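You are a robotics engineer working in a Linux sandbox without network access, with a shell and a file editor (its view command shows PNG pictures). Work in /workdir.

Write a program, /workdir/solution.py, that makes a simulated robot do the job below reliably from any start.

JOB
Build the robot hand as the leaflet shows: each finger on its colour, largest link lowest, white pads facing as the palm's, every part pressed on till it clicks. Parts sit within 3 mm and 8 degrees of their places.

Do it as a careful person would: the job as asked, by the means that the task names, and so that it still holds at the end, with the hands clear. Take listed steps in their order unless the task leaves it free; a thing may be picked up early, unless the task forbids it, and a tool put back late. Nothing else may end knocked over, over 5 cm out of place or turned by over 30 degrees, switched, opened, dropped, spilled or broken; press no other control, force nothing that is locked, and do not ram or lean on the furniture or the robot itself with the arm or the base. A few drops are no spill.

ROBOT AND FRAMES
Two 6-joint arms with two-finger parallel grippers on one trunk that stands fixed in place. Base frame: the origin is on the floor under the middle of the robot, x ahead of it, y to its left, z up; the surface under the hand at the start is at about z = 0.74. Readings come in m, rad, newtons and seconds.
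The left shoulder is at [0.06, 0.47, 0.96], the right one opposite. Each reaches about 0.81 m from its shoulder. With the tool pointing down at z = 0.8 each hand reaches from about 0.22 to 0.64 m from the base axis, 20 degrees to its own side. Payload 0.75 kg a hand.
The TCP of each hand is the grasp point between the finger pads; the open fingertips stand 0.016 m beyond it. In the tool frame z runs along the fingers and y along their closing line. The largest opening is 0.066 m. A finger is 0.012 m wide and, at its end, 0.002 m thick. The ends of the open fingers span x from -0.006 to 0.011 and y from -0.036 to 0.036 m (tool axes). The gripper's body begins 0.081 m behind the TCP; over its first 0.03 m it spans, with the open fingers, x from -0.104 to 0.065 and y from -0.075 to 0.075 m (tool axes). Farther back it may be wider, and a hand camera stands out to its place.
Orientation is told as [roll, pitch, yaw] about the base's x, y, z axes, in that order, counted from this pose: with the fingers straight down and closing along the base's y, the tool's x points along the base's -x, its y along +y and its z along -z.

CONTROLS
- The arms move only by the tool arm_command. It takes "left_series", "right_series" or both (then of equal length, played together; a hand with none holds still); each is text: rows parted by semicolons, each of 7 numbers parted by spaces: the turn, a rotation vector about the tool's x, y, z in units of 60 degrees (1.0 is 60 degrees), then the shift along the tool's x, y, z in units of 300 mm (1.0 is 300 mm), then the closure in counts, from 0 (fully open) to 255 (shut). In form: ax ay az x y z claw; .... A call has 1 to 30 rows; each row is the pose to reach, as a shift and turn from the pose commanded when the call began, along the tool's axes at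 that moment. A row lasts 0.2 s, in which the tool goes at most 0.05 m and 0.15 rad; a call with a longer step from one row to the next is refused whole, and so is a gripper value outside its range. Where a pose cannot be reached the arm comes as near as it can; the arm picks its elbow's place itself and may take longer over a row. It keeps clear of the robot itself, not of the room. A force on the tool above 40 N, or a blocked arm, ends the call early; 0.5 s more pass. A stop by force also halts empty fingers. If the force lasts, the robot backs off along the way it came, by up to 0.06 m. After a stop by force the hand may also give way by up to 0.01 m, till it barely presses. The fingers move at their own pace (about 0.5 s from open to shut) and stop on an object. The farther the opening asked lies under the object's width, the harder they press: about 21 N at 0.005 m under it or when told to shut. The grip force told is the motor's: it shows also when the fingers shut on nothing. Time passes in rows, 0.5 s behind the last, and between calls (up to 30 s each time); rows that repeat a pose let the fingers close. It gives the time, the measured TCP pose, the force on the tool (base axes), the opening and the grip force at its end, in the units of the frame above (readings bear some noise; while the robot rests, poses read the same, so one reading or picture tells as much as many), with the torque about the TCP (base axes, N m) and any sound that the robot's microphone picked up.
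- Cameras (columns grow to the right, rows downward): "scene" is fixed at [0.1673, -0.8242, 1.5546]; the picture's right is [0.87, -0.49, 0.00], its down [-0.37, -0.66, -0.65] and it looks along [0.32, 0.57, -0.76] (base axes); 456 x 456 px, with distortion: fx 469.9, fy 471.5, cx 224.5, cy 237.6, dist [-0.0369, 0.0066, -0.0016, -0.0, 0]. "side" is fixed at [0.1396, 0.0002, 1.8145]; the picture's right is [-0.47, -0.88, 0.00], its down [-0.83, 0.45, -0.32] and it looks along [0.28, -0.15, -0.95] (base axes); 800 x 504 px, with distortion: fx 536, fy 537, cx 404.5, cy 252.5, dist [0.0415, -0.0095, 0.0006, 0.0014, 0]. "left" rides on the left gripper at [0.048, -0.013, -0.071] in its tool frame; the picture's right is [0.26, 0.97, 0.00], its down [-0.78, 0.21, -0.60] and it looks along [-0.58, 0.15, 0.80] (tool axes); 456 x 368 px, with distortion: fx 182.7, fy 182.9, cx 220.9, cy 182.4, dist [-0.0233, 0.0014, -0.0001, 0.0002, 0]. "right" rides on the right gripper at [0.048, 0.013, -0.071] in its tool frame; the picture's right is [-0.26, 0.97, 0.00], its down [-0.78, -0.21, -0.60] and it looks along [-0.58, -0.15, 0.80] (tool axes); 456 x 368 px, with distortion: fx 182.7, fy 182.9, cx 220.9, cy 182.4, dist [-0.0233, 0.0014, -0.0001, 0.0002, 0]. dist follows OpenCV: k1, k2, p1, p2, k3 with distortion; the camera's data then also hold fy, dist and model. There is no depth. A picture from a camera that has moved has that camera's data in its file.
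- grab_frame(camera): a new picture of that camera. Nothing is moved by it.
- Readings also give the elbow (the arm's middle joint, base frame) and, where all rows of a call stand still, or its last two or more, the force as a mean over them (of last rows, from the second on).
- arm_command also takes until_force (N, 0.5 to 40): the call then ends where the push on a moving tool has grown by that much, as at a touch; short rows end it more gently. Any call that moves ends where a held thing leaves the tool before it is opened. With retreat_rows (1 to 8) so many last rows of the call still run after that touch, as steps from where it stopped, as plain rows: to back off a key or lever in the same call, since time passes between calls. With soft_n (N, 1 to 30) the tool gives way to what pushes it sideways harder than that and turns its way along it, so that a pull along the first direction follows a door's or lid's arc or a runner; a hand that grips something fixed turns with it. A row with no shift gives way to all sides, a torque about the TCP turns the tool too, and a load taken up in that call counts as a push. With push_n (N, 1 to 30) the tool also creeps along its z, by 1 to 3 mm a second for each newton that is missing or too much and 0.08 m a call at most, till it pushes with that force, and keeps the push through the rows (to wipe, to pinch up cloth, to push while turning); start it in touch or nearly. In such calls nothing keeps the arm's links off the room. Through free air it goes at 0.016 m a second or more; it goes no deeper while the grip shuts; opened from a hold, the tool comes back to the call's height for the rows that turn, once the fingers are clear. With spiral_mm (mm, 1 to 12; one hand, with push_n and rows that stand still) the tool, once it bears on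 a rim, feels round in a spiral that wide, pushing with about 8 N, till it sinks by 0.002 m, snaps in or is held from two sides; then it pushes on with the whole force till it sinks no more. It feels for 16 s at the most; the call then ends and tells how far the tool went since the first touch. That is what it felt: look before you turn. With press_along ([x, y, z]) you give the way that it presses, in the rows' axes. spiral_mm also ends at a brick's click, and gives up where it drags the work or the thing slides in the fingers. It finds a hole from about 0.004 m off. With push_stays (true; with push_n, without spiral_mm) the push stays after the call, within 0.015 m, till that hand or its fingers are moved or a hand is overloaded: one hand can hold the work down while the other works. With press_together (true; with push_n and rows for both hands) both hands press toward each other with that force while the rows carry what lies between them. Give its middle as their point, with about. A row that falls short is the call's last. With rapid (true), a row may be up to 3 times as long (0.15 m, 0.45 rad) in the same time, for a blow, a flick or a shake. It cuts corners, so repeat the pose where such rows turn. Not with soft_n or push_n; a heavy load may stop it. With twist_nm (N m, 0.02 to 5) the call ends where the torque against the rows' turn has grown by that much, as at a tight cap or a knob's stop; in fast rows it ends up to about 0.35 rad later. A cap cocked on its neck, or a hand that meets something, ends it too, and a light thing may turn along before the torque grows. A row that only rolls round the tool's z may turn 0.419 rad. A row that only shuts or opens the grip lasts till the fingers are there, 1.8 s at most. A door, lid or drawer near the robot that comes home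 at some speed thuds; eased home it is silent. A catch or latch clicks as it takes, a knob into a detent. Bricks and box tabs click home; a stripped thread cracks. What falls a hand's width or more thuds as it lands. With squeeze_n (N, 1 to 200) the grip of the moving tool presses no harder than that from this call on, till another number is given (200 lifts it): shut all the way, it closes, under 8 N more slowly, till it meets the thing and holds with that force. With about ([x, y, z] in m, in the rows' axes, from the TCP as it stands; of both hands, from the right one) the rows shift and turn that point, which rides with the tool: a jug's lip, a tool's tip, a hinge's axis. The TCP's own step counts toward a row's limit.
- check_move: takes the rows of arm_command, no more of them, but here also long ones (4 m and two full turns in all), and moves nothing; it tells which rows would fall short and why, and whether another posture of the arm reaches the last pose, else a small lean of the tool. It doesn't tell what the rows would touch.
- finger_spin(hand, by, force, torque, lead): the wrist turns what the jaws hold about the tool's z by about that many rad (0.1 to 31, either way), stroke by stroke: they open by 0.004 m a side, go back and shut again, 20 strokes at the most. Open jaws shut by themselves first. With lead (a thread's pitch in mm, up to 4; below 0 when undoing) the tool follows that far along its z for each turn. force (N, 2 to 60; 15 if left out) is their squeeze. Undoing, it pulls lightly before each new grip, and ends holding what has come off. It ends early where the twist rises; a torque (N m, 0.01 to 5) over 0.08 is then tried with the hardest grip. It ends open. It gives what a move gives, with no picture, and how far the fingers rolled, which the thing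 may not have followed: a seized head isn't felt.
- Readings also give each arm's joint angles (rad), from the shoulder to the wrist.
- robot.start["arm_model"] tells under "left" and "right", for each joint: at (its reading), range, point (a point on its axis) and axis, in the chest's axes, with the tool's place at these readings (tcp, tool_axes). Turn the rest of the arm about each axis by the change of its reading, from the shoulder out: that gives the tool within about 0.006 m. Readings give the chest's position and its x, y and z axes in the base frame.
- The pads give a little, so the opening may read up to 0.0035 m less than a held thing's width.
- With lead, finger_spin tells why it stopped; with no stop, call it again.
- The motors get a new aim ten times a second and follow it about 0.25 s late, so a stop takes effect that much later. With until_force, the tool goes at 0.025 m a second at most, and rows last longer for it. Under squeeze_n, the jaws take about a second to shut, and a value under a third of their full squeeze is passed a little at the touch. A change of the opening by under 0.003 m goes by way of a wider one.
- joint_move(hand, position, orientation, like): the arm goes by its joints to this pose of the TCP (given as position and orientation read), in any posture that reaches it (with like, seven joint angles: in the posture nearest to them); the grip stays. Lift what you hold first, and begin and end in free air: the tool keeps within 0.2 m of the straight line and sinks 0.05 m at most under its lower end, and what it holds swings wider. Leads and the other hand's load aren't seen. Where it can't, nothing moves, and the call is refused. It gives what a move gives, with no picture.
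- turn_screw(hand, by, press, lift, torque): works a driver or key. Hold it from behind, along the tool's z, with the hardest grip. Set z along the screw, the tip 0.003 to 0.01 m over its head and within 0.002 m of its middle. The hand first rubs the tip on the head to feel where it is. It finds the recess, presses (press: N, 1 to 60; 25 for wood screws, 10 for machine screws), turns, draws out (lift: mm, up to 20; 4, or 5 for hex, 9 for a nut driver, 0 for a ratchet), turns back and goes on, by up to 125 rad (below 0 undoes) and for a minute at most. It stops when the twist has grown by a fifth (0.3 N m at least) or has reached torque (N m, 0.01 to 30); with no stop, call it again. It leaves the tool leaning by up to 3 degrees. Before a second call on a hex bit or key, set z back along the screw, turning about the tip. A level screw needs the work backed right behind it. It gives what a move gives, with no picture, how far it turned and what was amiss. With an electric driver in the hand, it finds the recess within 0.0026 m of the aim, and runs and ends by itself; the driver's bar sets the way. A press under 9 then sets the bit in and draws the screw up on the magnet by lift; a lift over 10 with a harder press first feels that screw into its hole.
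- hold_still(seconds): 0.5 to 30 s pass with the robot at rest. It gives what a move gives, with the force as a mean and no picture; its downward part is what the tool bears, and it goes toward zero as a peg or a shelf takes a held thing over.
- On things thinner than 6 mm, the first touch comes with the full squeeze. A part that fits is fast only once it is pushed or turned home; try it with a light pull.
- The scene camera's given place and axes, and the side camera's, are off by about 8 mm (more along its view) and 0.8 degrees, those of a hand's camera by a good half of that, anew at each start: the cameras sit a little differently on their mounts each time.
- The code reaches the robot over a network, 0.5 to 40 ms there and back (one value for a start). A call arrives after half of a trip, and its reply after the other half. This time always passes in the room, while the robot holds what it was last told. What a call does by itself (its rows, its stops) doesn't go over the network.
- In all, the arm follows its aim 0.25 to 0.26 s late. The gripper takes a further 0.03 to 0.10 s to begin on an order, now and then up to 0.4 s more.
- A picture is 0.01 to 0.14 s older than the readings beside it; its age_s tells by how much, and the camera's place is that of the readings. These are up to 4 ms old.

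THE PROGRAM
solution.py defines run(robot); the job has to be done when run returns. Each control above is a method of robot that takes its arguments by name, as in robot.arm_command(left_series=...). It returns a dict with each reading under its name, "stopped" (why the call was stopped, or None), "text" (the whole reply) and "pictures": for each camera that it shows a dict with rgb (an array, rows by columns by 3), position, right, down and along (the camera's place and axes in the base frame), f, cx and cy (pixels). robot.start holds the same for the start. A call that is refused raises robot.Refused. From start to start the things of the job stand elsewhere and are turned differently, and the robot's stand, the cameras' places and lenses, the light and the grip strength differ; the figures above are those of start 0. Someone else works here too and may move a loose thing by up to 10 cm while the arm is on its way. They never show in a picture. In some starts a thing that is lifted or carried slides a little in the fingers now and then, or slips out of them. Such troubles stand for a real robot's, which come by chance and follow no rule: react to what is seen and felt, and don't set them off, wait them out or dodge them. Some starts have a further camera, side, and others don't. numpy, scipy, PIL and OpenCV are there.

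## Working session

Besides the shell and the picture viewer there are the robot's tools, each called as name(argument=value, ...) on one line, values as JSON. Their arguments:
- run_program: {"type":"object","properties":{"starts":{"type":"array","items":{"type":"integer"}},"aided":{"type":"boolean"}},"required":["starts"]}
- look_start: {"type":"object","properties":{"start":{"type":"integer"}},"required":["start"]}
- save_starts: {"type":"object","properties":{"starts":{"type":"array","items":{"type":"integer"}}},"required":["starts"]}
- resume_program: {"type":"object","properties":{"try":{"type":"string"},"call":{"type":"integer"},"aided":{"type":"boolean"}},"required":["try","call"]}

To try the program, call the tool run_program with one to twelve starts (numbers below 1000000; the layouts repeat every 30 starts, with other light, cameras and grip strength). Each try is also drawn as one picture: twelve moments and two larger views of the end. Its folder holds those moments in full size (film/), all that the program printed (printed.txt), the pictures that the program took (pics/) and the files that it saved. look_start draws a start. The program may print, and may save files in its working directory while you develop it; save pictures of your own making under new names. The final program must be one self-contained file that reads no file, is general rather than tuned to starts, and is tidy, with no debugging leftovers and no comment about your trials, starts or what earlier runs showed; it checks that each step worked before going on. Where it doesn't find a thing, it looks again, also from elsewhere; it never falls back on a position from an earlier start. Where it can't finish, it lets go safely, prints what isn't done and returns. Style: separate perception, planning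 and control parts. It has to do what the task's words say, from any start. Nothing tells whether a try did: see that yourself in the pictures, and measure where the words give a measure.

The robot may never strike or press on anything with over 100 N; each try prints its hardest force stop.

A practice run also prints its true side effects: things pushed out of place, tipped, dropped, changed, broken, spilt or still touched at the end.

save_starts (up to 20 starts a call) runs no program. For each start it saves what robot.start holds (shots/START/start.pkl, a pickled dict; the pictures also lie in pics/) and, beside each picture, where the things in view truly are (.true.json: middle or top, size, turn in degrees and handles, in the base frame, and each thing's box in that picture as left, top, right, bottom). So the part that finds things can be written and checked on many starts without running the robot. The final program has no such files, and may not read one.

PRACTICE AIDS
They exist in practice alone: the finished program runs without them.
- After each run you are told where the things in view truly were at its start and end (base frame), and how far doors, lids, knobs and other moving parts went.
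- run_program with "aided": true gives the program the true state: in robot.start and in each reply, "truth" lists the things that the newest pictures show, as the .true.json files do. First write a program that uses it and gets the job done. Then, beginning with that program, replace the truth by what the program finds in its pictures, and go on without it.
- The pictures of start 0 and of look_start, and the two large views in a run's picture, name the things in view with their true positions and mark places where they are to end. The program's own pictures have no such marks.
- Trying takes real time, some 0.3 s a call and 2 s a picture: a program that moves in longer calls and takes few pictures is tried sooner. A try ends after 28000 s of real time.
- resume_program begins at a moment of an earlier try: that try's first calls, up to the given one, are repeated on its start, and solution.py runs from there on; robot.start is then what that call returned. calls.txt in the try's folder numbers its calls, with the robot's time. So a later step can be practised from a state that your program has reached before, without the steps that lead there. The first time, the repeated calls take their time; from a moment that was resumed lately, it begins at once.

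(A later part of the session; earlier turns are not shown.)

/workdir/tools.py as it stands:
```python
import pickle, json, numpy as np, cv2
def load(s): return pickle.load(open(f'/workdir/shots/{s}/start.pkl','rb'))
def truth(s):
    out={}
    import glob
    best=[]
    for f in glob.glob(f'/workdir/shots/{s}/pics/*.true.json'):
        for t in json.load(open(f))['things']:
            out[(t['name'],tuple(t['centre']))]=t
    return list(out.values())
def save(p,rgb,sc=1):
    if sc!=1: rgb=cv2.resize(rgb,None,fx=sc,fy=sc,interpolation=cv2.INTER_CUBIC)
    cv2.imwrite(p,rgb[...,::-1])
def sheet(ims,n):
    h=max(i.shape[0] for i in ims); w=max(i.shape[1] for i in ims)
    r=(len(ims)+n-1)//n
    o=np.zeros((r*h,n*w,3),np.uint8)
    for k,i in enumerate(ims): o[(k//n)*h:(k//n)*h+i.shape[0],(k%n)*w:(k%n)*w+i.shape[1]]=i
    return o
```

```bash
cd /workdir; grep -n -v None runs/004_start0/printed.txt | cut -c1-300; sed -n '8,45p' runs/004_start0/printed.txt | cut -c1-130
```

```text
73:GO right [ 0.336 -0.565  0.8  ] 127.1 [  1.8 -11.  -25.9] [ 21.65 -50.96   8.49] [1.5, -1.6, 1.3] 0.0658 stopped in row 2 (right hand): the force on the tool passed its limit at 41 N (the readings are from after the stop); the commanded pose is now the measured one
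GO left [0.3  0.45 1.  ] 15.3 [-1.1 -0.8 -0.7] [-0.57  0.4  -0.11] [1.2, -0.9, 0.9] 0.0657 None
GO left [0.507 0.212 0.95 ] 17.6 [ 0.2  2.2 -0.5] [-0.34  0.17 -0.11] [-5.7, 3.5, -0.7] 0.0657 None
GO left [0.507 0.212 0.825] 19.2 [ 0.6 -1.   6.6] [-0.52 -0.11 -0.  ] [0.2, 0.6, 1.5] 0.0657 None
GO left [0.487 0.212 0.825] 20.7 [-1.4  0.5 -8.3] [0.57 0.88 0.15] [2.3, -3.0, -1.5] 0.0657 None
GO left [0.507 0.212 0.825] 22.3 [-1.6 -0.5  1.9] [-0.4  -0.    0.17] [-4.2, 2.9, 0.7] 0.0657 None
GO left [0.507 0.212 0.825] 24.2 [-1.2 -0.9  2.2] [-0.28  0.28  0.08] [-4.1, 2.5, 0.2] 0.0657 None
GO left [0.493 0.226 0.825] 25.7 [-3.6 -1.  -7.2] [ 0.42  1.31 -0.2 ] [3.7, -1.6, -1.0] 0.0657 None
GO left [0.507 0.212 0.825] 27.3 [-0.9 -0.3  2.3] [-0.73  0.16 -0.04] [-4.9, 1.9, 0.0] 0.0657 None
GO left [0.507 0.212 0.825] 29.2 [-0.3  0.7  2.3] [-0.29  0.29  0.5 ] [-1.7, 1.1, 0.6] 0.0657 None
GO left [0.507 0.232 0.825] 30.8 [-2.5 -0.9 -9.3] [ 0.07  1.35 -0.24] [5.6, -2.2, -1.9] 0.0657 None
GO left [0.507 0.212 0.825] 32.3 [-1.  -1.3  2.1] [-0.52  0.17  0.22] [-3.6, 4.0, -0.2] 0.0657 None
GO left [0.507 0.212 0.825] 34.2 [-1.  -1.3  1. ] [-0.45  0.28  0.18] [-2.2, 1.2, 1.4] 0.0657 None
GO left [0.521 0.226 0.825] 35.8 [-0.2 -0.5  2.3] [-0.33 -0.03  0.02] [-3.9, 2.0, 0.0] 0.0657 None
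GO left [0.507 0.212 0.825] 37.3 [-2.  -1.1 -9.8] [ 0.    1.3  -0.11] [4.3, -1.9, -1.8] 0.0657 None
GO left [0.507 0.212 0.825] 39.3 [-2.3 -0.8 -9.9] [ 0.    1.32 -0.3 ] [3.6, -3.0, -2.2] 0.0657 None
GO left [0.507 0.212 0.825] 42.4 [-2.3 -0.6 -9.3] [ 0.12  1.2  -0.4 ] [2.9, -1.9, -2.0] 0.0657 None
GO left [0.507 0.212 0.825] 44.3 [-2.4 -0.5 -9. ] [ 0.08  1.22 -0.32] [3.8, -2.3, -1.3] 0.0657 None
GO left [0.493 0.198 0.825] 45.9 [-0.6 -1.2 -6.8] [ 0.07  0.66 -0.07] [4.3, -3.6, -1.5] 0.0657 None
GO left [0.507 0.212 0.825] 47.4 [-0.9 -1.1  2.7] [-0.41 -0.    0.32] [-3.9, 1.5, 0.4] 0.0657 None
GO left [0.507 0.212 0.825] 49.4 [-0.9 -1.   2.4] [-0.4   0.06 -0.28] [-3.9, 2.5, 1.5] 0.0657 None
GO left [0.507 0.192 0.825] 50.9 [-0.1 -1.8  1. ] [-0.48  0.26 -0.21] [-5.1, 4.5, 2.0] 0.0657 None
GO left [0.507 0.212 0.825] 52.5 [-1.5  1.1 -9.9] [0.68 1.09 0.3 ] [5.7, -3.8, -1.4] 0.0657 None
GO left [0.507 0.212 0.95 ] 55.6 [ -3.1   0.3 -14.8] [0.4  1.43 0.17] [-0.3, -0.6, -2.0] 0.0657 None
GO left [0.3  0.45 1.  ] 57.9 [-0.4 -0.7 -3.9] [-0.69 -0.    0.11] [3.0, -0.2, -0.3] 0.0657 None
GO right [ 0.409 -0.369  0.95 ] 59.6 [-2.5 -2.5  2. ] [ 0.23  0.17 -0.  ] [-2.8, -1.3, 0.8] 0.0657 None
GO right [ 0.409 -0.369  0.815] 61.2 [3.5 0.7 6.9] [ 0.4  -0.69  0.  ] [0.2, 0.0, 1.7] 0.0657 None
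GO right [ 0.389 -0.369  0.815] 62.7 [ 2.5 -0.9 -1. ] [ 0.    0.31 -0.4 ] [3.4, 1.0, -1.8] 0.0657 None
GO right [ 0.409 -0.369  0.815] 64.3 [-1.5  0.9  2.6] [ 0.17 -0.29  0.23] [-2.5, -2.0, 0.6] 0.0657 None
GO right [ 0.409 -0.369  0.815] 66.2 [-0.2  1.2  2.3] [ 0.2  -0.04  0.09] [-2.1, -1.6, 0.8] 0.0657 None
GO right [ 0.395 -0.383  0.815] 67.8 [ 1.2  3.2 -1.4] [0.51 0.37 0.67] [4.1, 0.9, -1.4] 0.0657 None
GO right [ 0.409 -0.369  0.815] 69.3 [-0.3 -0.6  1.7] [ 0.4  -0.16 -0.31] [-2.0, -0.4, 1.2] 0.0657 None
GO right [ 0.409 -0.369  0.815] 71.3 [-0.2  0.2  2.3] [ 0.23 -0.   -0.05] [-2.7, -0.5, 1.2] 0.0657 None
GO right [ 0.409 -0.369  0.815] 73.2 [0.7 0.3 2.1] [ 0.12 -0.28 -0.01] [-1.6, -1.4, 1.1] 0.0657 None
GO right [ 0.409 -0.369  0.815] 75.2 [1.5 1.1 2.3] [ 0.11 -0.52 -0.22] [-1.2, -0.8, 0.1] 0.0657 None
GO right [ 0.409 -0.369  0.815] 78.3 [0.6 1.9 2. ] [ 0.4  -0.29  0.29] [-0.3, -0.2, 1.0] 0.0657 None
GO right [ 0.409 -0.369  0.815] 80.2 [0.7 1.5 1.9] [ 0.28 -0.28  0.31] [-1.4, -0.5, 1.7] 0.0657 None
GO right [ 0.395 -0.355  0.815] 81.8 [ 2.3  0.6 -1.3] [ 0.2  -0.02 -0.25] [2.6, 2.4, -1.0] 0.0657 None
GO right [ 0.409 -0.369  0.815] 83.3 [-0.6  1.4  2. ] [ 0.2  -0.36  0.2 ] [-2.9, -1.0, -0.1] 0.0657 None
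```

View /workdir/runs/004_start0/film.png

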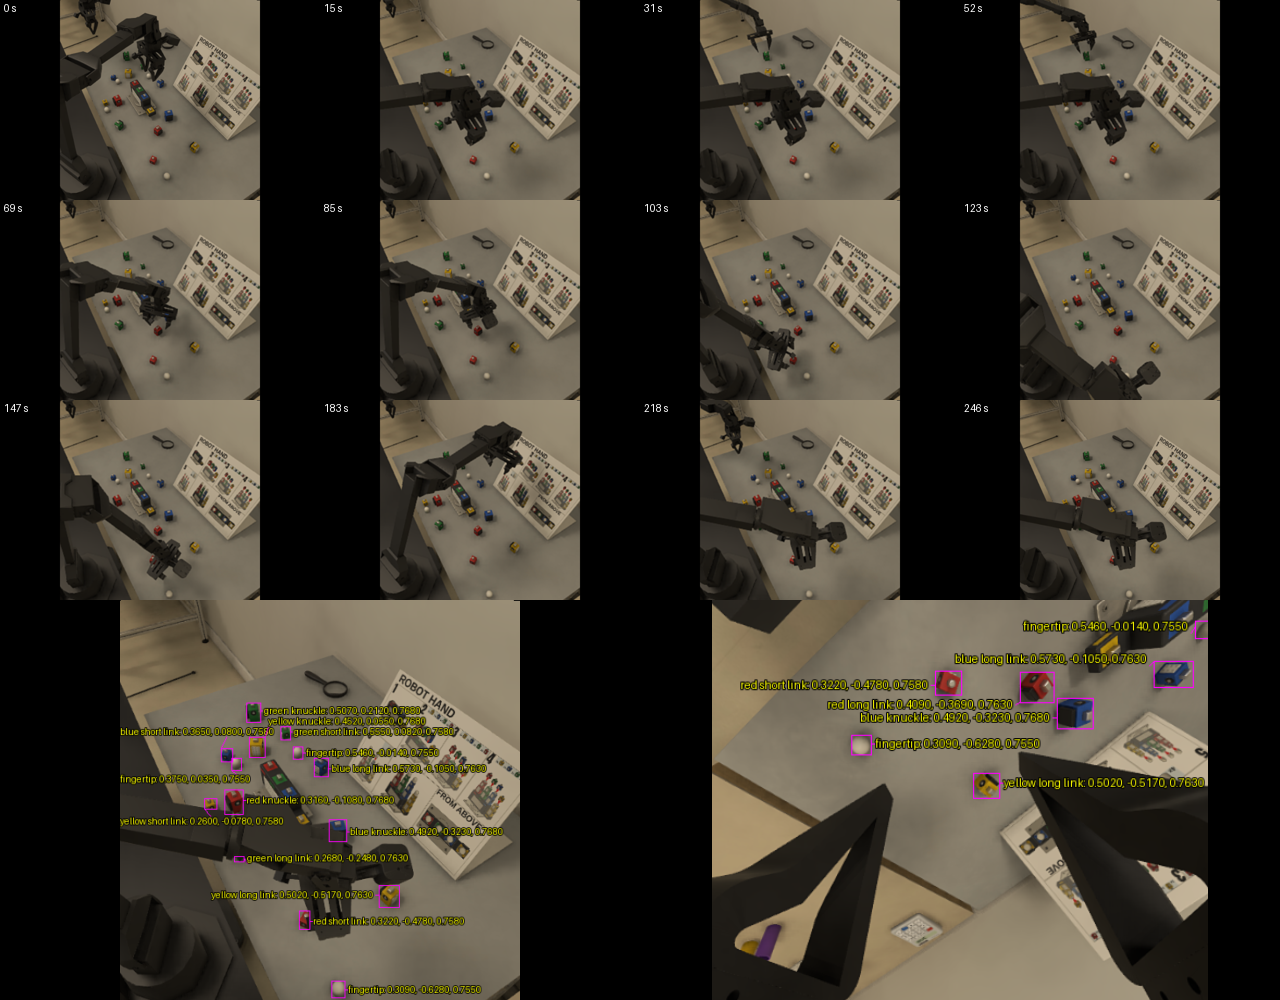

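```bash
cd /workdir; sed -n '46,76p' runs/004_start0/printed.txt | cut -c1-120; python3 -c "
from tools import *
L=pickle.load(open('runs/004_start0/log.pkl','rb'))
for i,l in enumerate(L): 
    if l['cam'] in('left','right') and 20<i<62: print(i,l['tag'],l['read'][l['cam']+'_joint angles'])
"
```

```text
GO right [ 0.409 -0.369  0.815] 85.2 [-0.1  1.4  1.8] [ 0.11 -0.29  0.1 ] [-3.0, -0.3, 0.5] 0.0657 None
GO right [ 0.409 -0.369  0.95 ] 88.4 [-1.4  0.8 -6.9] [-0.11  1.03 -0.23] [-0.1, 0.7, -3.0] 0.0657 None
GO right [ 0.322 -0.478  0.95 ] 89.9 [3.8 2.7 1.5] [ 0.4   0.11 -0.23] [3.6, 0.4, 0.6] 0.0657 None
GO right [ 0.322 -0.478  0.802] 91.4 [5.5 3.  4.9] [ 0.4  -0.92 -0.23] [1.3, -0.2, 2.1] 0.0657 None
GO right [ 0.302 -0.478  0.802] 93.1 [4.9 4.3 0.6] [0.26 2.88 0.23] [4.3, 0.0, -1.2] 0.0657 None
GO right [ 0.322 -0.478  0.802] 93.8 [-15.2   4.2   0.5] [  0.31 -22.12   0.17] [2.5, 1.3, -2.3] 0.0657 None
GO right [ 0.322 -0.478  0.802] 95.7 [-15.1   3.3   0.6] [  0.17 -22.26  -0.29] [1.5, -0.1, -0.3] 0.0657 None
GO right [ 0.308 -0.492  0.802] 96.5 [-1.1 17.4  0.6] [-17.07  -4.36  -3.65] [2.1, 0.6, -1.0] 0.0657 None
GO right [ 0.322 -0.478  0.802] 97.2 [-15.8   3.3   0.2] [  0.17 -22.1   -0.26] [0.1, 0.7, -0.7] 0.0657 None
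GO right [ 0.322 -0.478  0.802] 99.2 [-17.    3.6  -0.6] [ -0.1  -21.71  -0.5 ] [-0.4, 0.4, -1.9] 0.0657 None
GO right [ 0.322 -0.498  0.802] 99.9 [-16.9  23.8  -0.5] [-24.79 -21.37  -5.25] [0.3, 1.0, 0.0] 0.0657 None
GO right [ 0.322 -0.478  0.802] 100.7 [-16.8   3.8  -0.5] [ -0.1  -21.83  -0.5 ] [-0.1, 0.1, -0.2] 0.0657 None
GO right [ 0.322 -0.478  0.802] 102.6 [-15.9   3.5  -0.5] [ -0.35 -21.98  -0.93] [1.3, -0.1, -1.8] 0.0657 None
GO right [ 0.336 -0.492  0.802] 103.3 [-30.7  18.3  -0.7] [-18.12 -39.22  -4.02] [-0.1, -0.2, -2.3] 0.0657 None
GO right [ 0.322 -0.478  0.802] 104.1 [-16.5   4.3  -0.7] [ -0.32 -21.9   -0.78] [0.4, 0.9, -0.8] 0.0657 None
GO right [ 0.322 -0.478  0.802] 106.0 [-15.8   5.2  -0.1] [ -0.1 -22.   -0.2] [0.4, -0.7, -0.3] 0.0657 None
GO right [ 0.322 -0.478  0.802] 109.2 [-13.9   5.5   1. ] [  0.23 -22.52  -0.23] [-0.3, 0.1, 0.2] 0.0657 None
GO right [ 0.322 -0.478  0.802] 111.1 [-13.    5.8   1.3] [  0.55 -22.75  -0.07] [0.3, 0.0, 0.5] 0.0657 None
GO right [ 0.308 -0.464  0.802] 112.6 [-9.1  6.4 -2.6] [  0.73 -23.29  -0.05] [1.2, -0.9, 1.1] 0.0657 None
GO right [ 0.322 -0.478  0.802] 114.2 [-18.3   6.1  -2.7] [  0.48 -21.79   0.13] [0.3, 1.7, -0.7] 0.0657 None
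GO right [ 0.322 -0.478  0.802] 116.2 [-16.6   6.1  -1.8] [ 4.700e-01 -2.229e+01  1.000e-02] [0.0, 0.5, -0.8] 0.0657 Non
GO right [ 0.322 -0.458  0.802] 117.0 [-16.4 -13.7  -1.7] [ 25.25 -21.97   4.74] [-0.3, -0.2, 0.8] 0.0657 None
GO right [ 0.322 -0.478  0.802] 118.7 [-10.8  -9.7  -7.4] [ 25.14 -22.38   5.03] [-3.1, 1.5, 1.2] 0.0657 None
GO right [ 0.322 -0.478  0.95 ] 121.8 [-63.3 -70.6 -35.8] [ 26.07 -22.18   4.64] [0.8, 0.1, -2.5] 0.0657 None
GO right [ 0.336 -0.565  0.95 ] 123.1 [-49.9 -61.9 -60.9] [ 25.74 -22.62   4.79] [-1.2, 3.3, 0.4] 0.0657 None
GO right [ 0.336 -0.565  0.8  ] 124.7 [  5.   -5.9 -31.9] [ 25.05 -23.19   4.84] [-4.7, -0.9, 11.5] 0.0647 None
GO right [ 0.316 -0.565  0.8  ] 126.2 [ 20.7  -8.7 -27. ] [ 19.46 -26.59  11.68] [4.3, 0.8, 35.3] 0.0637 None
GO right [ 0.336 -0.565  0.8  ] 127.1 [  1.8 -11.  -25.9] [ 21.65 -50.96   8.49] [1.5, -1.6, 1.3] 0.0658 stopped in row 
GO right [ 0.336 -0.565  0.8  ] 128.2 [  0.6  -8.6 -27.1] [ 33.51 -44.42 -16.86] [-0.8, 0.3, -2.3] 0.0658 None
GO right [ 0.322 -0.579  0.8  ] 129.0 [ 14.4   6.  -25.7] [ 19.07 -24.51 -17.04] [0.6, 0.5, 1.5] 0.0658 None
GO right [ 0.336 -0.565  0.8  ] 130.6 [  9.9   0.5 -21.2] [ 19.8  -23.95 -17.66] [-0.7, -0.7, -2.7] 0.0658 None
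21 red long link [0.386, 0.154, 0.0, 2.414, -0.754, 0.236, 1.098]
22 red long link [0.284, 0.312, 0.0, 2.035, 0.003, 0.792, -0.506]
23 red long link [0.099, 0.185, 0.0, 2.37, 0.871, 0.375, -1.482]
24 red long link [0.281, 0.312, 0.0, 2.035, 0.003, 0.794, -1.293]
25 red long link [0.281, 0.312, 0.0, 2.035, 0.002, 0.789, -2.077]
26 red long link [0.283, 0.314, 0.0, 2.033, 0.005, 0.789, 1.059]
27 red long link [0.562, 0.29, 0.0, 2.185, -0.698, 0.689, 1.904]
28 red long link [0.284, 0.312, 0.0, 2.037, 0.003, 0.787, 1.852]
29 red short link [-0.024, 0.108, 0.0, 2.419, 0.012, 0.6, -0.031]
30 red short link [-0.028, -0.031, 0.0, 2.756, 0.476, 0.037, -0.506]
31 red short link [-0.028, -0.033, 0.0, 2.756, 0.367, 0.033, -1.175]
32 red short link [-0.028, -0.033, 0.0, 2.758, 0.367, 0.033, -1.175]
33 red short link [-0.023, -0.03, 0.0, 2.758, 0.127, 0.035, -1.71]
34 red short link [-0.021, -0.03, 0.0, 2.758, 0.126, 0.035, -1.709]
35 red short link [-0.014, -0.028, 0.0, 2.758, -0.155, 0.026, -2.201]
36 red short link [-0.012, -0.028, 0.0, 2.758, -0.134, 0.031, -2.224]
37 red short link [-0.023, -0.031, 0.0, 2.756, 0.672, 0.028, 0.096]
38 red short link [0.559, 0.197, 0.0, 2.894, 1.031, -0.742, 0.363]
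39 red short link [-0.023, -0.023, 0.0, 2.765, 1.042, 0.023, 0.508]
40 red short link [-0.023, -0.023, 0.0, 2.763, 1.031, 0.023, 0.522]
41 fingertip [-0.73, 0.398, 0.0, 2.374, 1.061, 0.696, -1.763]
42 fingertip [-0.944, 0.548, 0.0, 2.545, 1.686, 0.967, -2.747]
43 fingertip [-0.942, 0.543, 0.0, 2.541, 1.672, 0.96, -3.053]
44 fingertip [-0.946, 0.545, 0.0, 2.539, 1.662, 0.969, -3.054]
45 fingertip [-0.632, 0.278, 0.0, 2.492, 1.299, 0.503, -3.067]
46 fingertip [-0.668, 0.283, 0.0, 2.466, 1.253, 0.567, -3.056]
47 fingertip [-0.258, 0.192, 0.0, 2.51, -0.162, 0.119, -2.054]
48 fingertip [-0.517, 0.307, 0.0, 2.232, 0.531, 0.695, -2.962]
49 fingertip [-0.258, 0.188, 0.0, 2.505, -0.171, 0.119, 1.094]
50 fingertip [-0.241, 0.188, 0.0, 2.512, -0.438, 0.112, 1.386]
51 fingertip [-0.508, 0.332, 0.0, 2.238, 0.55, 0.649, 0.955]
52 fingertip [-0.182, 0.3, 0.0, 2.234, -0.218, 0.606, 1.93]
53 palm [0.157, 0.38, 0.0, 1.401, 0.264, 1.187, 0.428]
54 palm [0.213, 0.246, 0.0, 1.621, 0.264, 1.098, 0.461]
55 palm [0.377, 0.117, 0.0, 1.957, -0.082, 0.59, 0.836]
56 palm [0.258, 0.459, 0.0, 1.197, 0.237, 1.278, 0.557]
57 palm [0.323, 0.347, 0.0, 1.41, 0.229, 1.183, 0.602]
58 palm [0.485, 0.215, 0.0, 1.756, -0.147, 0.71, 0.974]
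59 palm [0.347, 0.621, 0.0, 0.862, 0.204, 1.429, 0.689]
60 palm [0.415, 0.483, 0.0, 1.145, 0.194, 1.297, 0.73]
61 palm [0.572, 0.332, 0.0, 1.531, -0.19, 0.829, 1.075]
```

```bash
cd /workdir; python3 -c "
from tools import *
L=pickle.load(open('runs/004_start0/log.pkl','rb'))
print([(i,l['tag']) for i,l in enumerate(L) if i==0 or l['tag']!=L[i-1]['tag']],len(L))
def crop(i,name,r=60):
    l=L[i]; t=[t for t in l['truth'] if t['name']==name][0]
    p=l['pic']; d=np.array(t['centre'])-p['position']; z=d@p['along']
    u=int(p['cx']+p['f']*(d@p['right'])/z); v=int(p['cy']+p['f']*(d@p['down'])/z)
    im=cv2.copyMakeBorder(p['rgb'],r,r,r,r,0)
    return im[v:v+2*r,u:u+2*r]
ims=[crop(i,L[i]['tag']) for i in (8,9,10,11,13,15,17,19,20,21,23,25,27,29,30,32,34,36,38,40)]
save('v/a.png',sheet(ims,5),3)
"
```

```text
[(0, 'clear'), (2, 'claw'), (8, 'green knuckle'), (20, 'red long link'), (29, 'red short link'), (41, 'fingertip'), (53, 'palm')] 92
```

View /workdir/v/a.png

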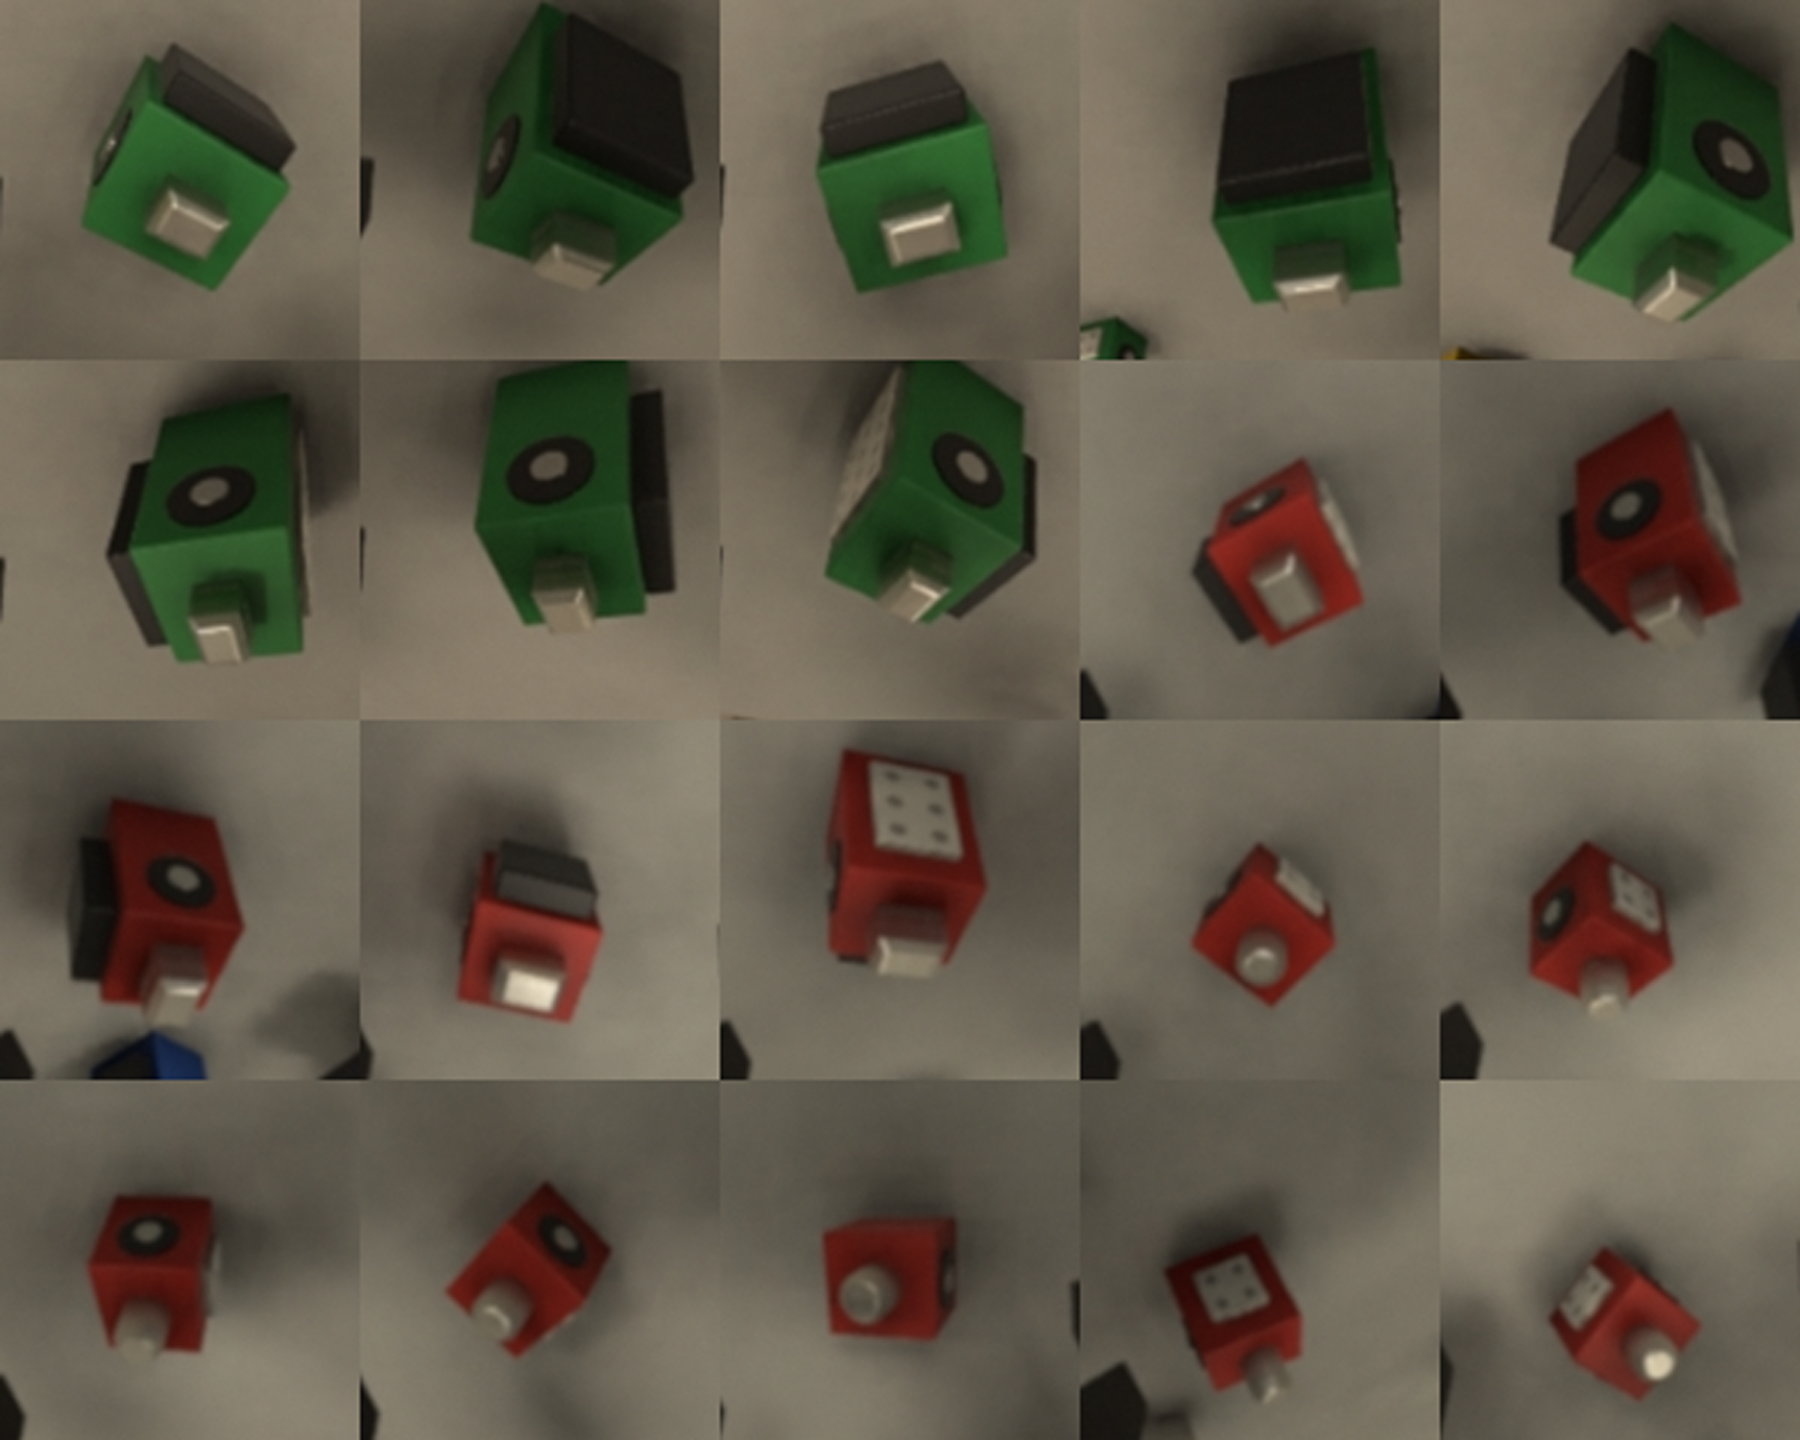

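```bash
cd /workdir; python3 -c "
from tools import *
L=pickle.load(open('runs/004_start0/log.pkl','rb'))
ims=[L[i]['pic']['rgb'] for i in (41,43,45,48,53,55,57,58,61,64,66,70)]
save('v/a.png',sheet(ims,4),1)
"
```

```text
(no output)
```

View /workdir/v/a.png

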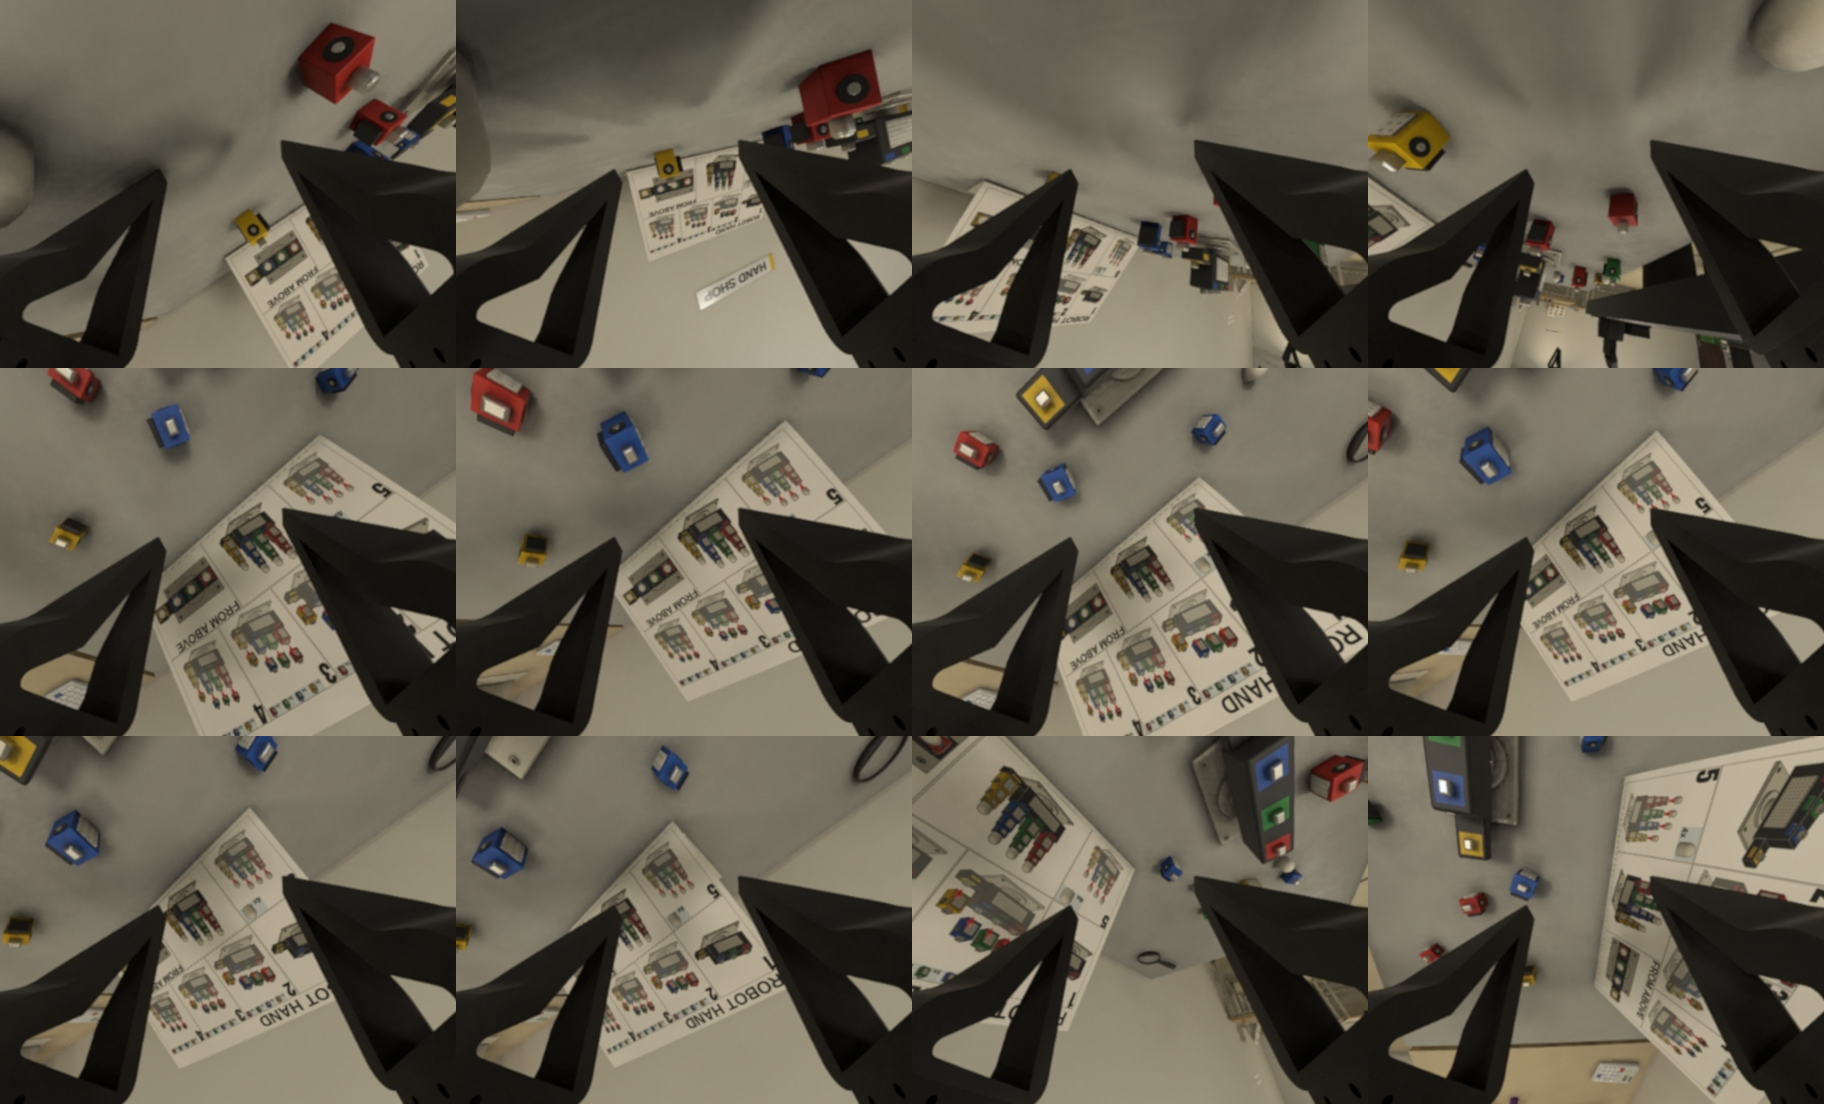

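```bash
cd /workdir; mkdir -p src; cat > exlib.py <<'E'
import numpy as np, time, pickle
from scipy.spatial.transform import Rotation as Rot
R0=np.diag([-1.,1,-1])
def pose(r,h): return np.array(r[h+'_position']), Rot.from_euler('xyz',r[h+'_orientation']).as_matrix()@R0
def ori(yaw,pitch=0,roll=0): return Rot.from_euler('xyz',np.radians([roll,pitch,yaw])).as_matrix()@R0
def rows(p,R,p1,R1,claw,hold=1,step=0.04):
    d=R.T@(p1-p); w=Rot.from_matrix(R.T@R1).as_rotvec()
    n=max(1,int(np.ceil(max(np.linalg.norm(d)/step,np.linalg.norm(w)/0.14))))
    o=[]
    for k in list(range(1,n+1))+[n]*hold:
        o.append(' '.join('%.5f'%x for x in [*(w*k/n/np.radians(60)),*(d*k/n/0.3)])+' %d'%claw)
    return ';'.join(o)
def extra(r):
    return [l for l in r['text'].split('\n') if not l.startswith(('left_','right_','chest','time_s','left joints','right joints'))]
class X:
    def __init__(s,robot):
        s.robot=robot; s.r=robot.start; s.log=[]; s.moves=[]
        s.cmd={h:pose(s.r,h) for h in('left','right')}; s.claw={'left':0,'right':0}
    def go(s,h,p,R,claw=None,hold=1,step=0.04,**k):
        if claw is not None: s.claw[h]=claw
        r=s.robot.arm_command(**{h+'_series':rows(*s.cmd[h],np.array(p),R,s.claw[h],hold,step)},**k)
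        s.cmd[h]=(np.array(p),R); s.r=r
        s.moves.append((h,np.array(p),R,hold,{k:v for k,v in r.items() if k not in('pictures','truth')}))
        e=pose(r,h)[0]-p; w=np.degrees(Rot.from_matrix(pose(r,h)[1]@R.T).as_rotvec())
        print('GO',h,np.round(p,3),r['time_s'],np.round(1000*e,1),np.round(w,1),r[h+'_ft_force'],r[h+'_finger_gap'],extra(r))
        if r['stopped'] or np.linalg.norm(e)>0.025 or np.linalg.norm(w)>4: s.cmd[h]=pose(r,h); print('RESET')
        return r
    def pic(s,c,tag=''):
        r=s.robot.grab_frame(camera=c)
        s.log.append(dict(cam=c,tag=tag,pic=r['pictures'][c],truth=r.get('truth'),read={k:v for k,v in s.r.items() if k not in('pictures','truth','text')}))
        return r['pictures'][c]
    def dump(s): pickle.dump(s.log,open('log.pkl','wb')); pickle.dump(s.moves,open('moves.pkl','wb'))
E
cat exlib.py > solution.py; cat >> solution.py <<'E'
def run(robot):
    x=X(robot)
    x.go('left',[0.3,0.45,1.0],ori(0))
    h='right'
    for cl in (0,40,80,120,160,200,255,0):
        x.go(h,[0.40,-0.42,0.80+0.05],ori(0,15),claw=cl,hold=4); x.pic(h,'claw')
    p=(0.336,-0.565); x.go(h,[*p,0.9],ori(0))
    for yw,pt in ((0,0),(45,0),(90,0),(90,-20),(90,0),(0,0),(-45,0),(-90,0),(-90,-20),(-90,0),(0,0)):
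        x.go(h,[*p,0.80],ori(yw,pt)); x.pic(h,'fingertip')
    x.go(h,[*p,0.95],ori(0))
    x.go(h,[0.40,-0.16,0.95],ori(0))
    for y in (-0.25,-0.19,-0.13,-0.07):
        x.go(h,[0.43,y,0.89],ori(0)); x.pic(h,'palm')
        x.go(h,[0.38,y,0.89],ori(0)); x.pic(h,'palm')
        x.go(h,[0.37,y,0.86],ori(0,-20)); x.pic(h,'palm')
        x.go(h,[0.38,y,0.89],ori(0))
    for yw in (45,90,135,170,90,0,-45,-90,-130,0):
        x.go(h,[0.43,-0.16,0.91],ori(yw)); x.pic(h,'palm')
    for p in ([0.43,-0.27,0.87],[0.43,-0.22,0.89]):
      for yw in (0,60,90,130,0):
        x.go(h,p,ori(yw)); x.pic(h,'palm')
    x.go(h,[0.3,-0.5,1.0],ori(0))
    x.dump()
E
```

```text
(no output)
```

run_program(starts=[0], aided=true)

```text
start 0: the program ran to its end; ended at 112 s after 111 calls; force stops 0; side effects: none; picture: runs/005_start0/film.png
truly, at the start (base frame, m): red knuckle middle [0.316, -0.108, 0.768], turned 91.0 degrees; red long link middle [0.409, -0.369, 0.763], turned -165.0 degrees; red short link middle [0.322, -0.478, 0.758], turned -147.0 degrees; fingertip middle [0.375, 0.035, 0.755], turned -175.0 degrees; green knuckle middle [0.507, 0.212, 0.768], turned 69.0 degrees; green long link middle [0.268, -0.248, 0.763], turned -65.0 degrees; green short link middle [0.555, 0.082, 0.758], turned -100.0 degrees; fingertip middle [0.336, -0.565, 0.755], turned -128.0 degrees; blue knuckle middle [0.492, -0.323, 0.768], turned 162.0 degrees; blue long link middle [0.573, -0.105, 0.763], turned -73.0 degrees; blue short link middle [0.365, 0.08, 0.758], turned -134.0 degrees; fingertip middle [0.25, -0.129, 0.755], turned 157.0 degrees; yellow knuckle middle [0.452, 0.055, 0.768], turned -32.0 degrees; yellow long link middle [0.502, -0.517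, 0.763], turned 13.0 degrees; yellow short link middle [0.26, -0.078, 0.758], turned 88.0 degrees; fingertip middle [0.546, -0.014, 0.755], turned -15.0 degrees
truly, at the end (base frame, m): red knuckle middle [0.316, -0.108, 0.768], turned 91.0 degrees; red long link middle [0.409, -0.369, 0.763], turned -165.0 degrees; red short link middle [0.322, -0.478, 0.758], turned -147.0 degrees; fingertip middle [0.375, 0.035, 0.755], turned -175.0 degrees; green knuckle middle [0.507, 0.212, 0.768], turned 69.0 degrees; green long link middle [0.268, -0.248, 0.763], turned -65.0 degrees; green short link middle [0.555, 0.082, 0.758], turned -100.0 degrees; fingertip middle [0.336, -0.565, 0.755], turned -128.0 degrees; blue knuckle middle [0.492, -0.323, 0.768], turned 162.0 degrees; blue long link middle [0.573, -0.105, 0.763], turned -73.0 degrees; blue short link middle [0.365, 0.08, 0.758], turned -134.0 degrees; fingertip middle [0.25, -0.129, 0.755], turned 157.0 degrees; yellow knuckle middle [0.452, 0.055, 0.768], turned -32.0 degrees; yellow long link middle [0.502, -0.517, 0.763], turned 13.0 degrees; yellow short link middle [0.26, -0.078, 0.758], turned 88.0 degrees; fingertip middle [0.546, -0.014, 0.755], turned -15.0 degrees
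3.3, 3.7, -1.9] 0.0654 []
GO right [ 0.38 -0.13  0.89] 59.5 [-0.8 -1.6  2.5] [-0.4 -0.5 -0.2] [-2.5, -3.3, -0.7] 0.0654 []
GO right [ 0.43 -0.07  0.89] 60.6 [ 4.5 -3.1  1.4] [-0.5 -0.3 -0.2] [-4.3, -5.1, 0.0] 0.0654 []
GO right [ 0.38 -0.07  0.89] 61.8 [  1.8  -0.3 -10.4] [-1.5  0.4  0. ] [4.0, 4.5, -0.7] 0.0654 []
GO right [ 0.37 -0.07  0.86] 63.1 [  1.7  -2.7 -10.4] [-1.3  0.2 -0.5] [2.1, 4.6, -1.1] 0.0654 []
GO right [ 0.38 -0.07  0.89] 64.5 [ 0.4 -1.3  0.5] [-0.  -0.5 -0.1] [-3.6, -3.8, -0.3] 0.0654 []
GO right [ 0.43 -0.16  0.91] 66.4 [ 0.7 -1.1 -8.4] [-0.9  0.6 -0.2] [4.8, 3.4, -0.9] 0.0654 []
GO right [ 0.43 -0.16  0.91] 68.3 [ 0.7 -0.8 -8. ] [-0.9  0.6 -0.4] [2.9, 2.6, -1.6] 0.0654 []
GO right [ 0.43 -0.16  0.91] 70.3 [ 0.9 -0.5 -8.3] [-0.7  0.4 -0.5] [5.2, 3.1, -0.3] 0.0654 []
GO right [ 0.43 -0.16  0.91] 72.0 [ 0.6 -1.1 -8.1] [-0.9  0.6 -0.2] [2.7, 1.9, 0.0] 0.0654 []
GO right [ 0.43 -0.16  0.91] 74.8 [ 0.2 -0.5 -7.6] [-0.7  0.6  0.3] [3.0, 2.1, -0.3] 0.0654 []
GO right [ 0.43 -0.16  0.91] 77.9 [-0.3 -0.5 -7.2] [-0.7  0.6  0.2] [1.2, 1.8, -0.2] 0.0654 []
GO right [ 0.43 -0.16  0.91] 79.9 [ 0.  -0.5 -7. ] [-0.6  0.5  0.2] [2.0, 0.9, -0.5] 0.0654 []
GO right [ 0.43 -0.16  0.91] 81.8 [ 0.4 -0.2 -6.2] [-0.6  0.4  0.3] [0.5, 0.2, -1.4] 0.0654 []
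GO right [ 0.43 -0.16  0.91] 83.6 [ 0.2 -1.2 -5.5] [-0.8  0.5 -0.1] [0.6, -0.3, -0.5] 0.0654 []
GO right [ 0.43 -0.16  0.91] 87.7 [ 0.7 -0.5 -4.9] [-0.6  0.3 -0.1] [0.7, 0.9, 0.2] 0.0654 []
GO right [ 0.43 -0.27  0.87] 89.1 [ 1.   0.1 -5.6] [-0.6  0.9 -0.1] [4.3, 1.9, -1.4] 0.0654 []
GO right [ 0.43 -0.27  0.87] 91.4 [ 0.6  0.5 -5.4] [-0.3  0.7 -0.3] [2.3, 1.7, -1.9] 0.0654 []
GO right [ 0.43 -0.27  0.87] 93.0 [ 0.6  0.6 -5.5] [-0.3  0.7 -0.2] [1.9, 1.4, -1.3] 0.0654 []
GO right [ 0.43 -0.27  0.87] 94.7 [ 0.4  0.5 -5.4] [-0.4  0.7 -0.1] [4.0, 2.3, -1.3] 0.0654 []
GO right [ 0.43 -0.27  0.87] 98.9 [ 0.3  0.2 -5. ] [-0.3  0.6  0. ] [3.9, 1.7, -1.5] 0.0654 []
GO right [ 0.43 -0.22  0.89] 100.0 [-1.3 -0.1  1.9] [ 0.  -0.1  0. ] [-3.4, -3.1, -0.3] 0.0654 []
GO right [ 0.43 -0.22  0.89] 102.4 [-0.2  0.4  1.5] [ 0.  -0.2 -0.2] [-1.7, -1.8, 1.1] 0.0654 []
GO right [ 0.43 -0.22  0.89] 103.9 [0.  0.6 1.4] [ 0.1 -0.2 -0.1] [-0.9, -1.2, 1.2] 0.0654 []
GO right [ 0.43 -0.22  0.89] 105.7 [-0.1  0.4  1.3] [-0.1 -0.1  0.1] [-0.6, 0.3, 0.7] 0.0654 []
GO right [ 0.43 -0.22  0.89] 109.8 [0.1 0.6 1.1] [ 0.  -0.2  0.4] [0.9, 0.3, 1.0] 0.0654 []
GO right [ 0.3 -0.5  1. ] 112.4 [3. 1. 0.] [ 0.5 -0.4  0.3] [3.0, -0.9, 0.8] 0.0654 []
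```

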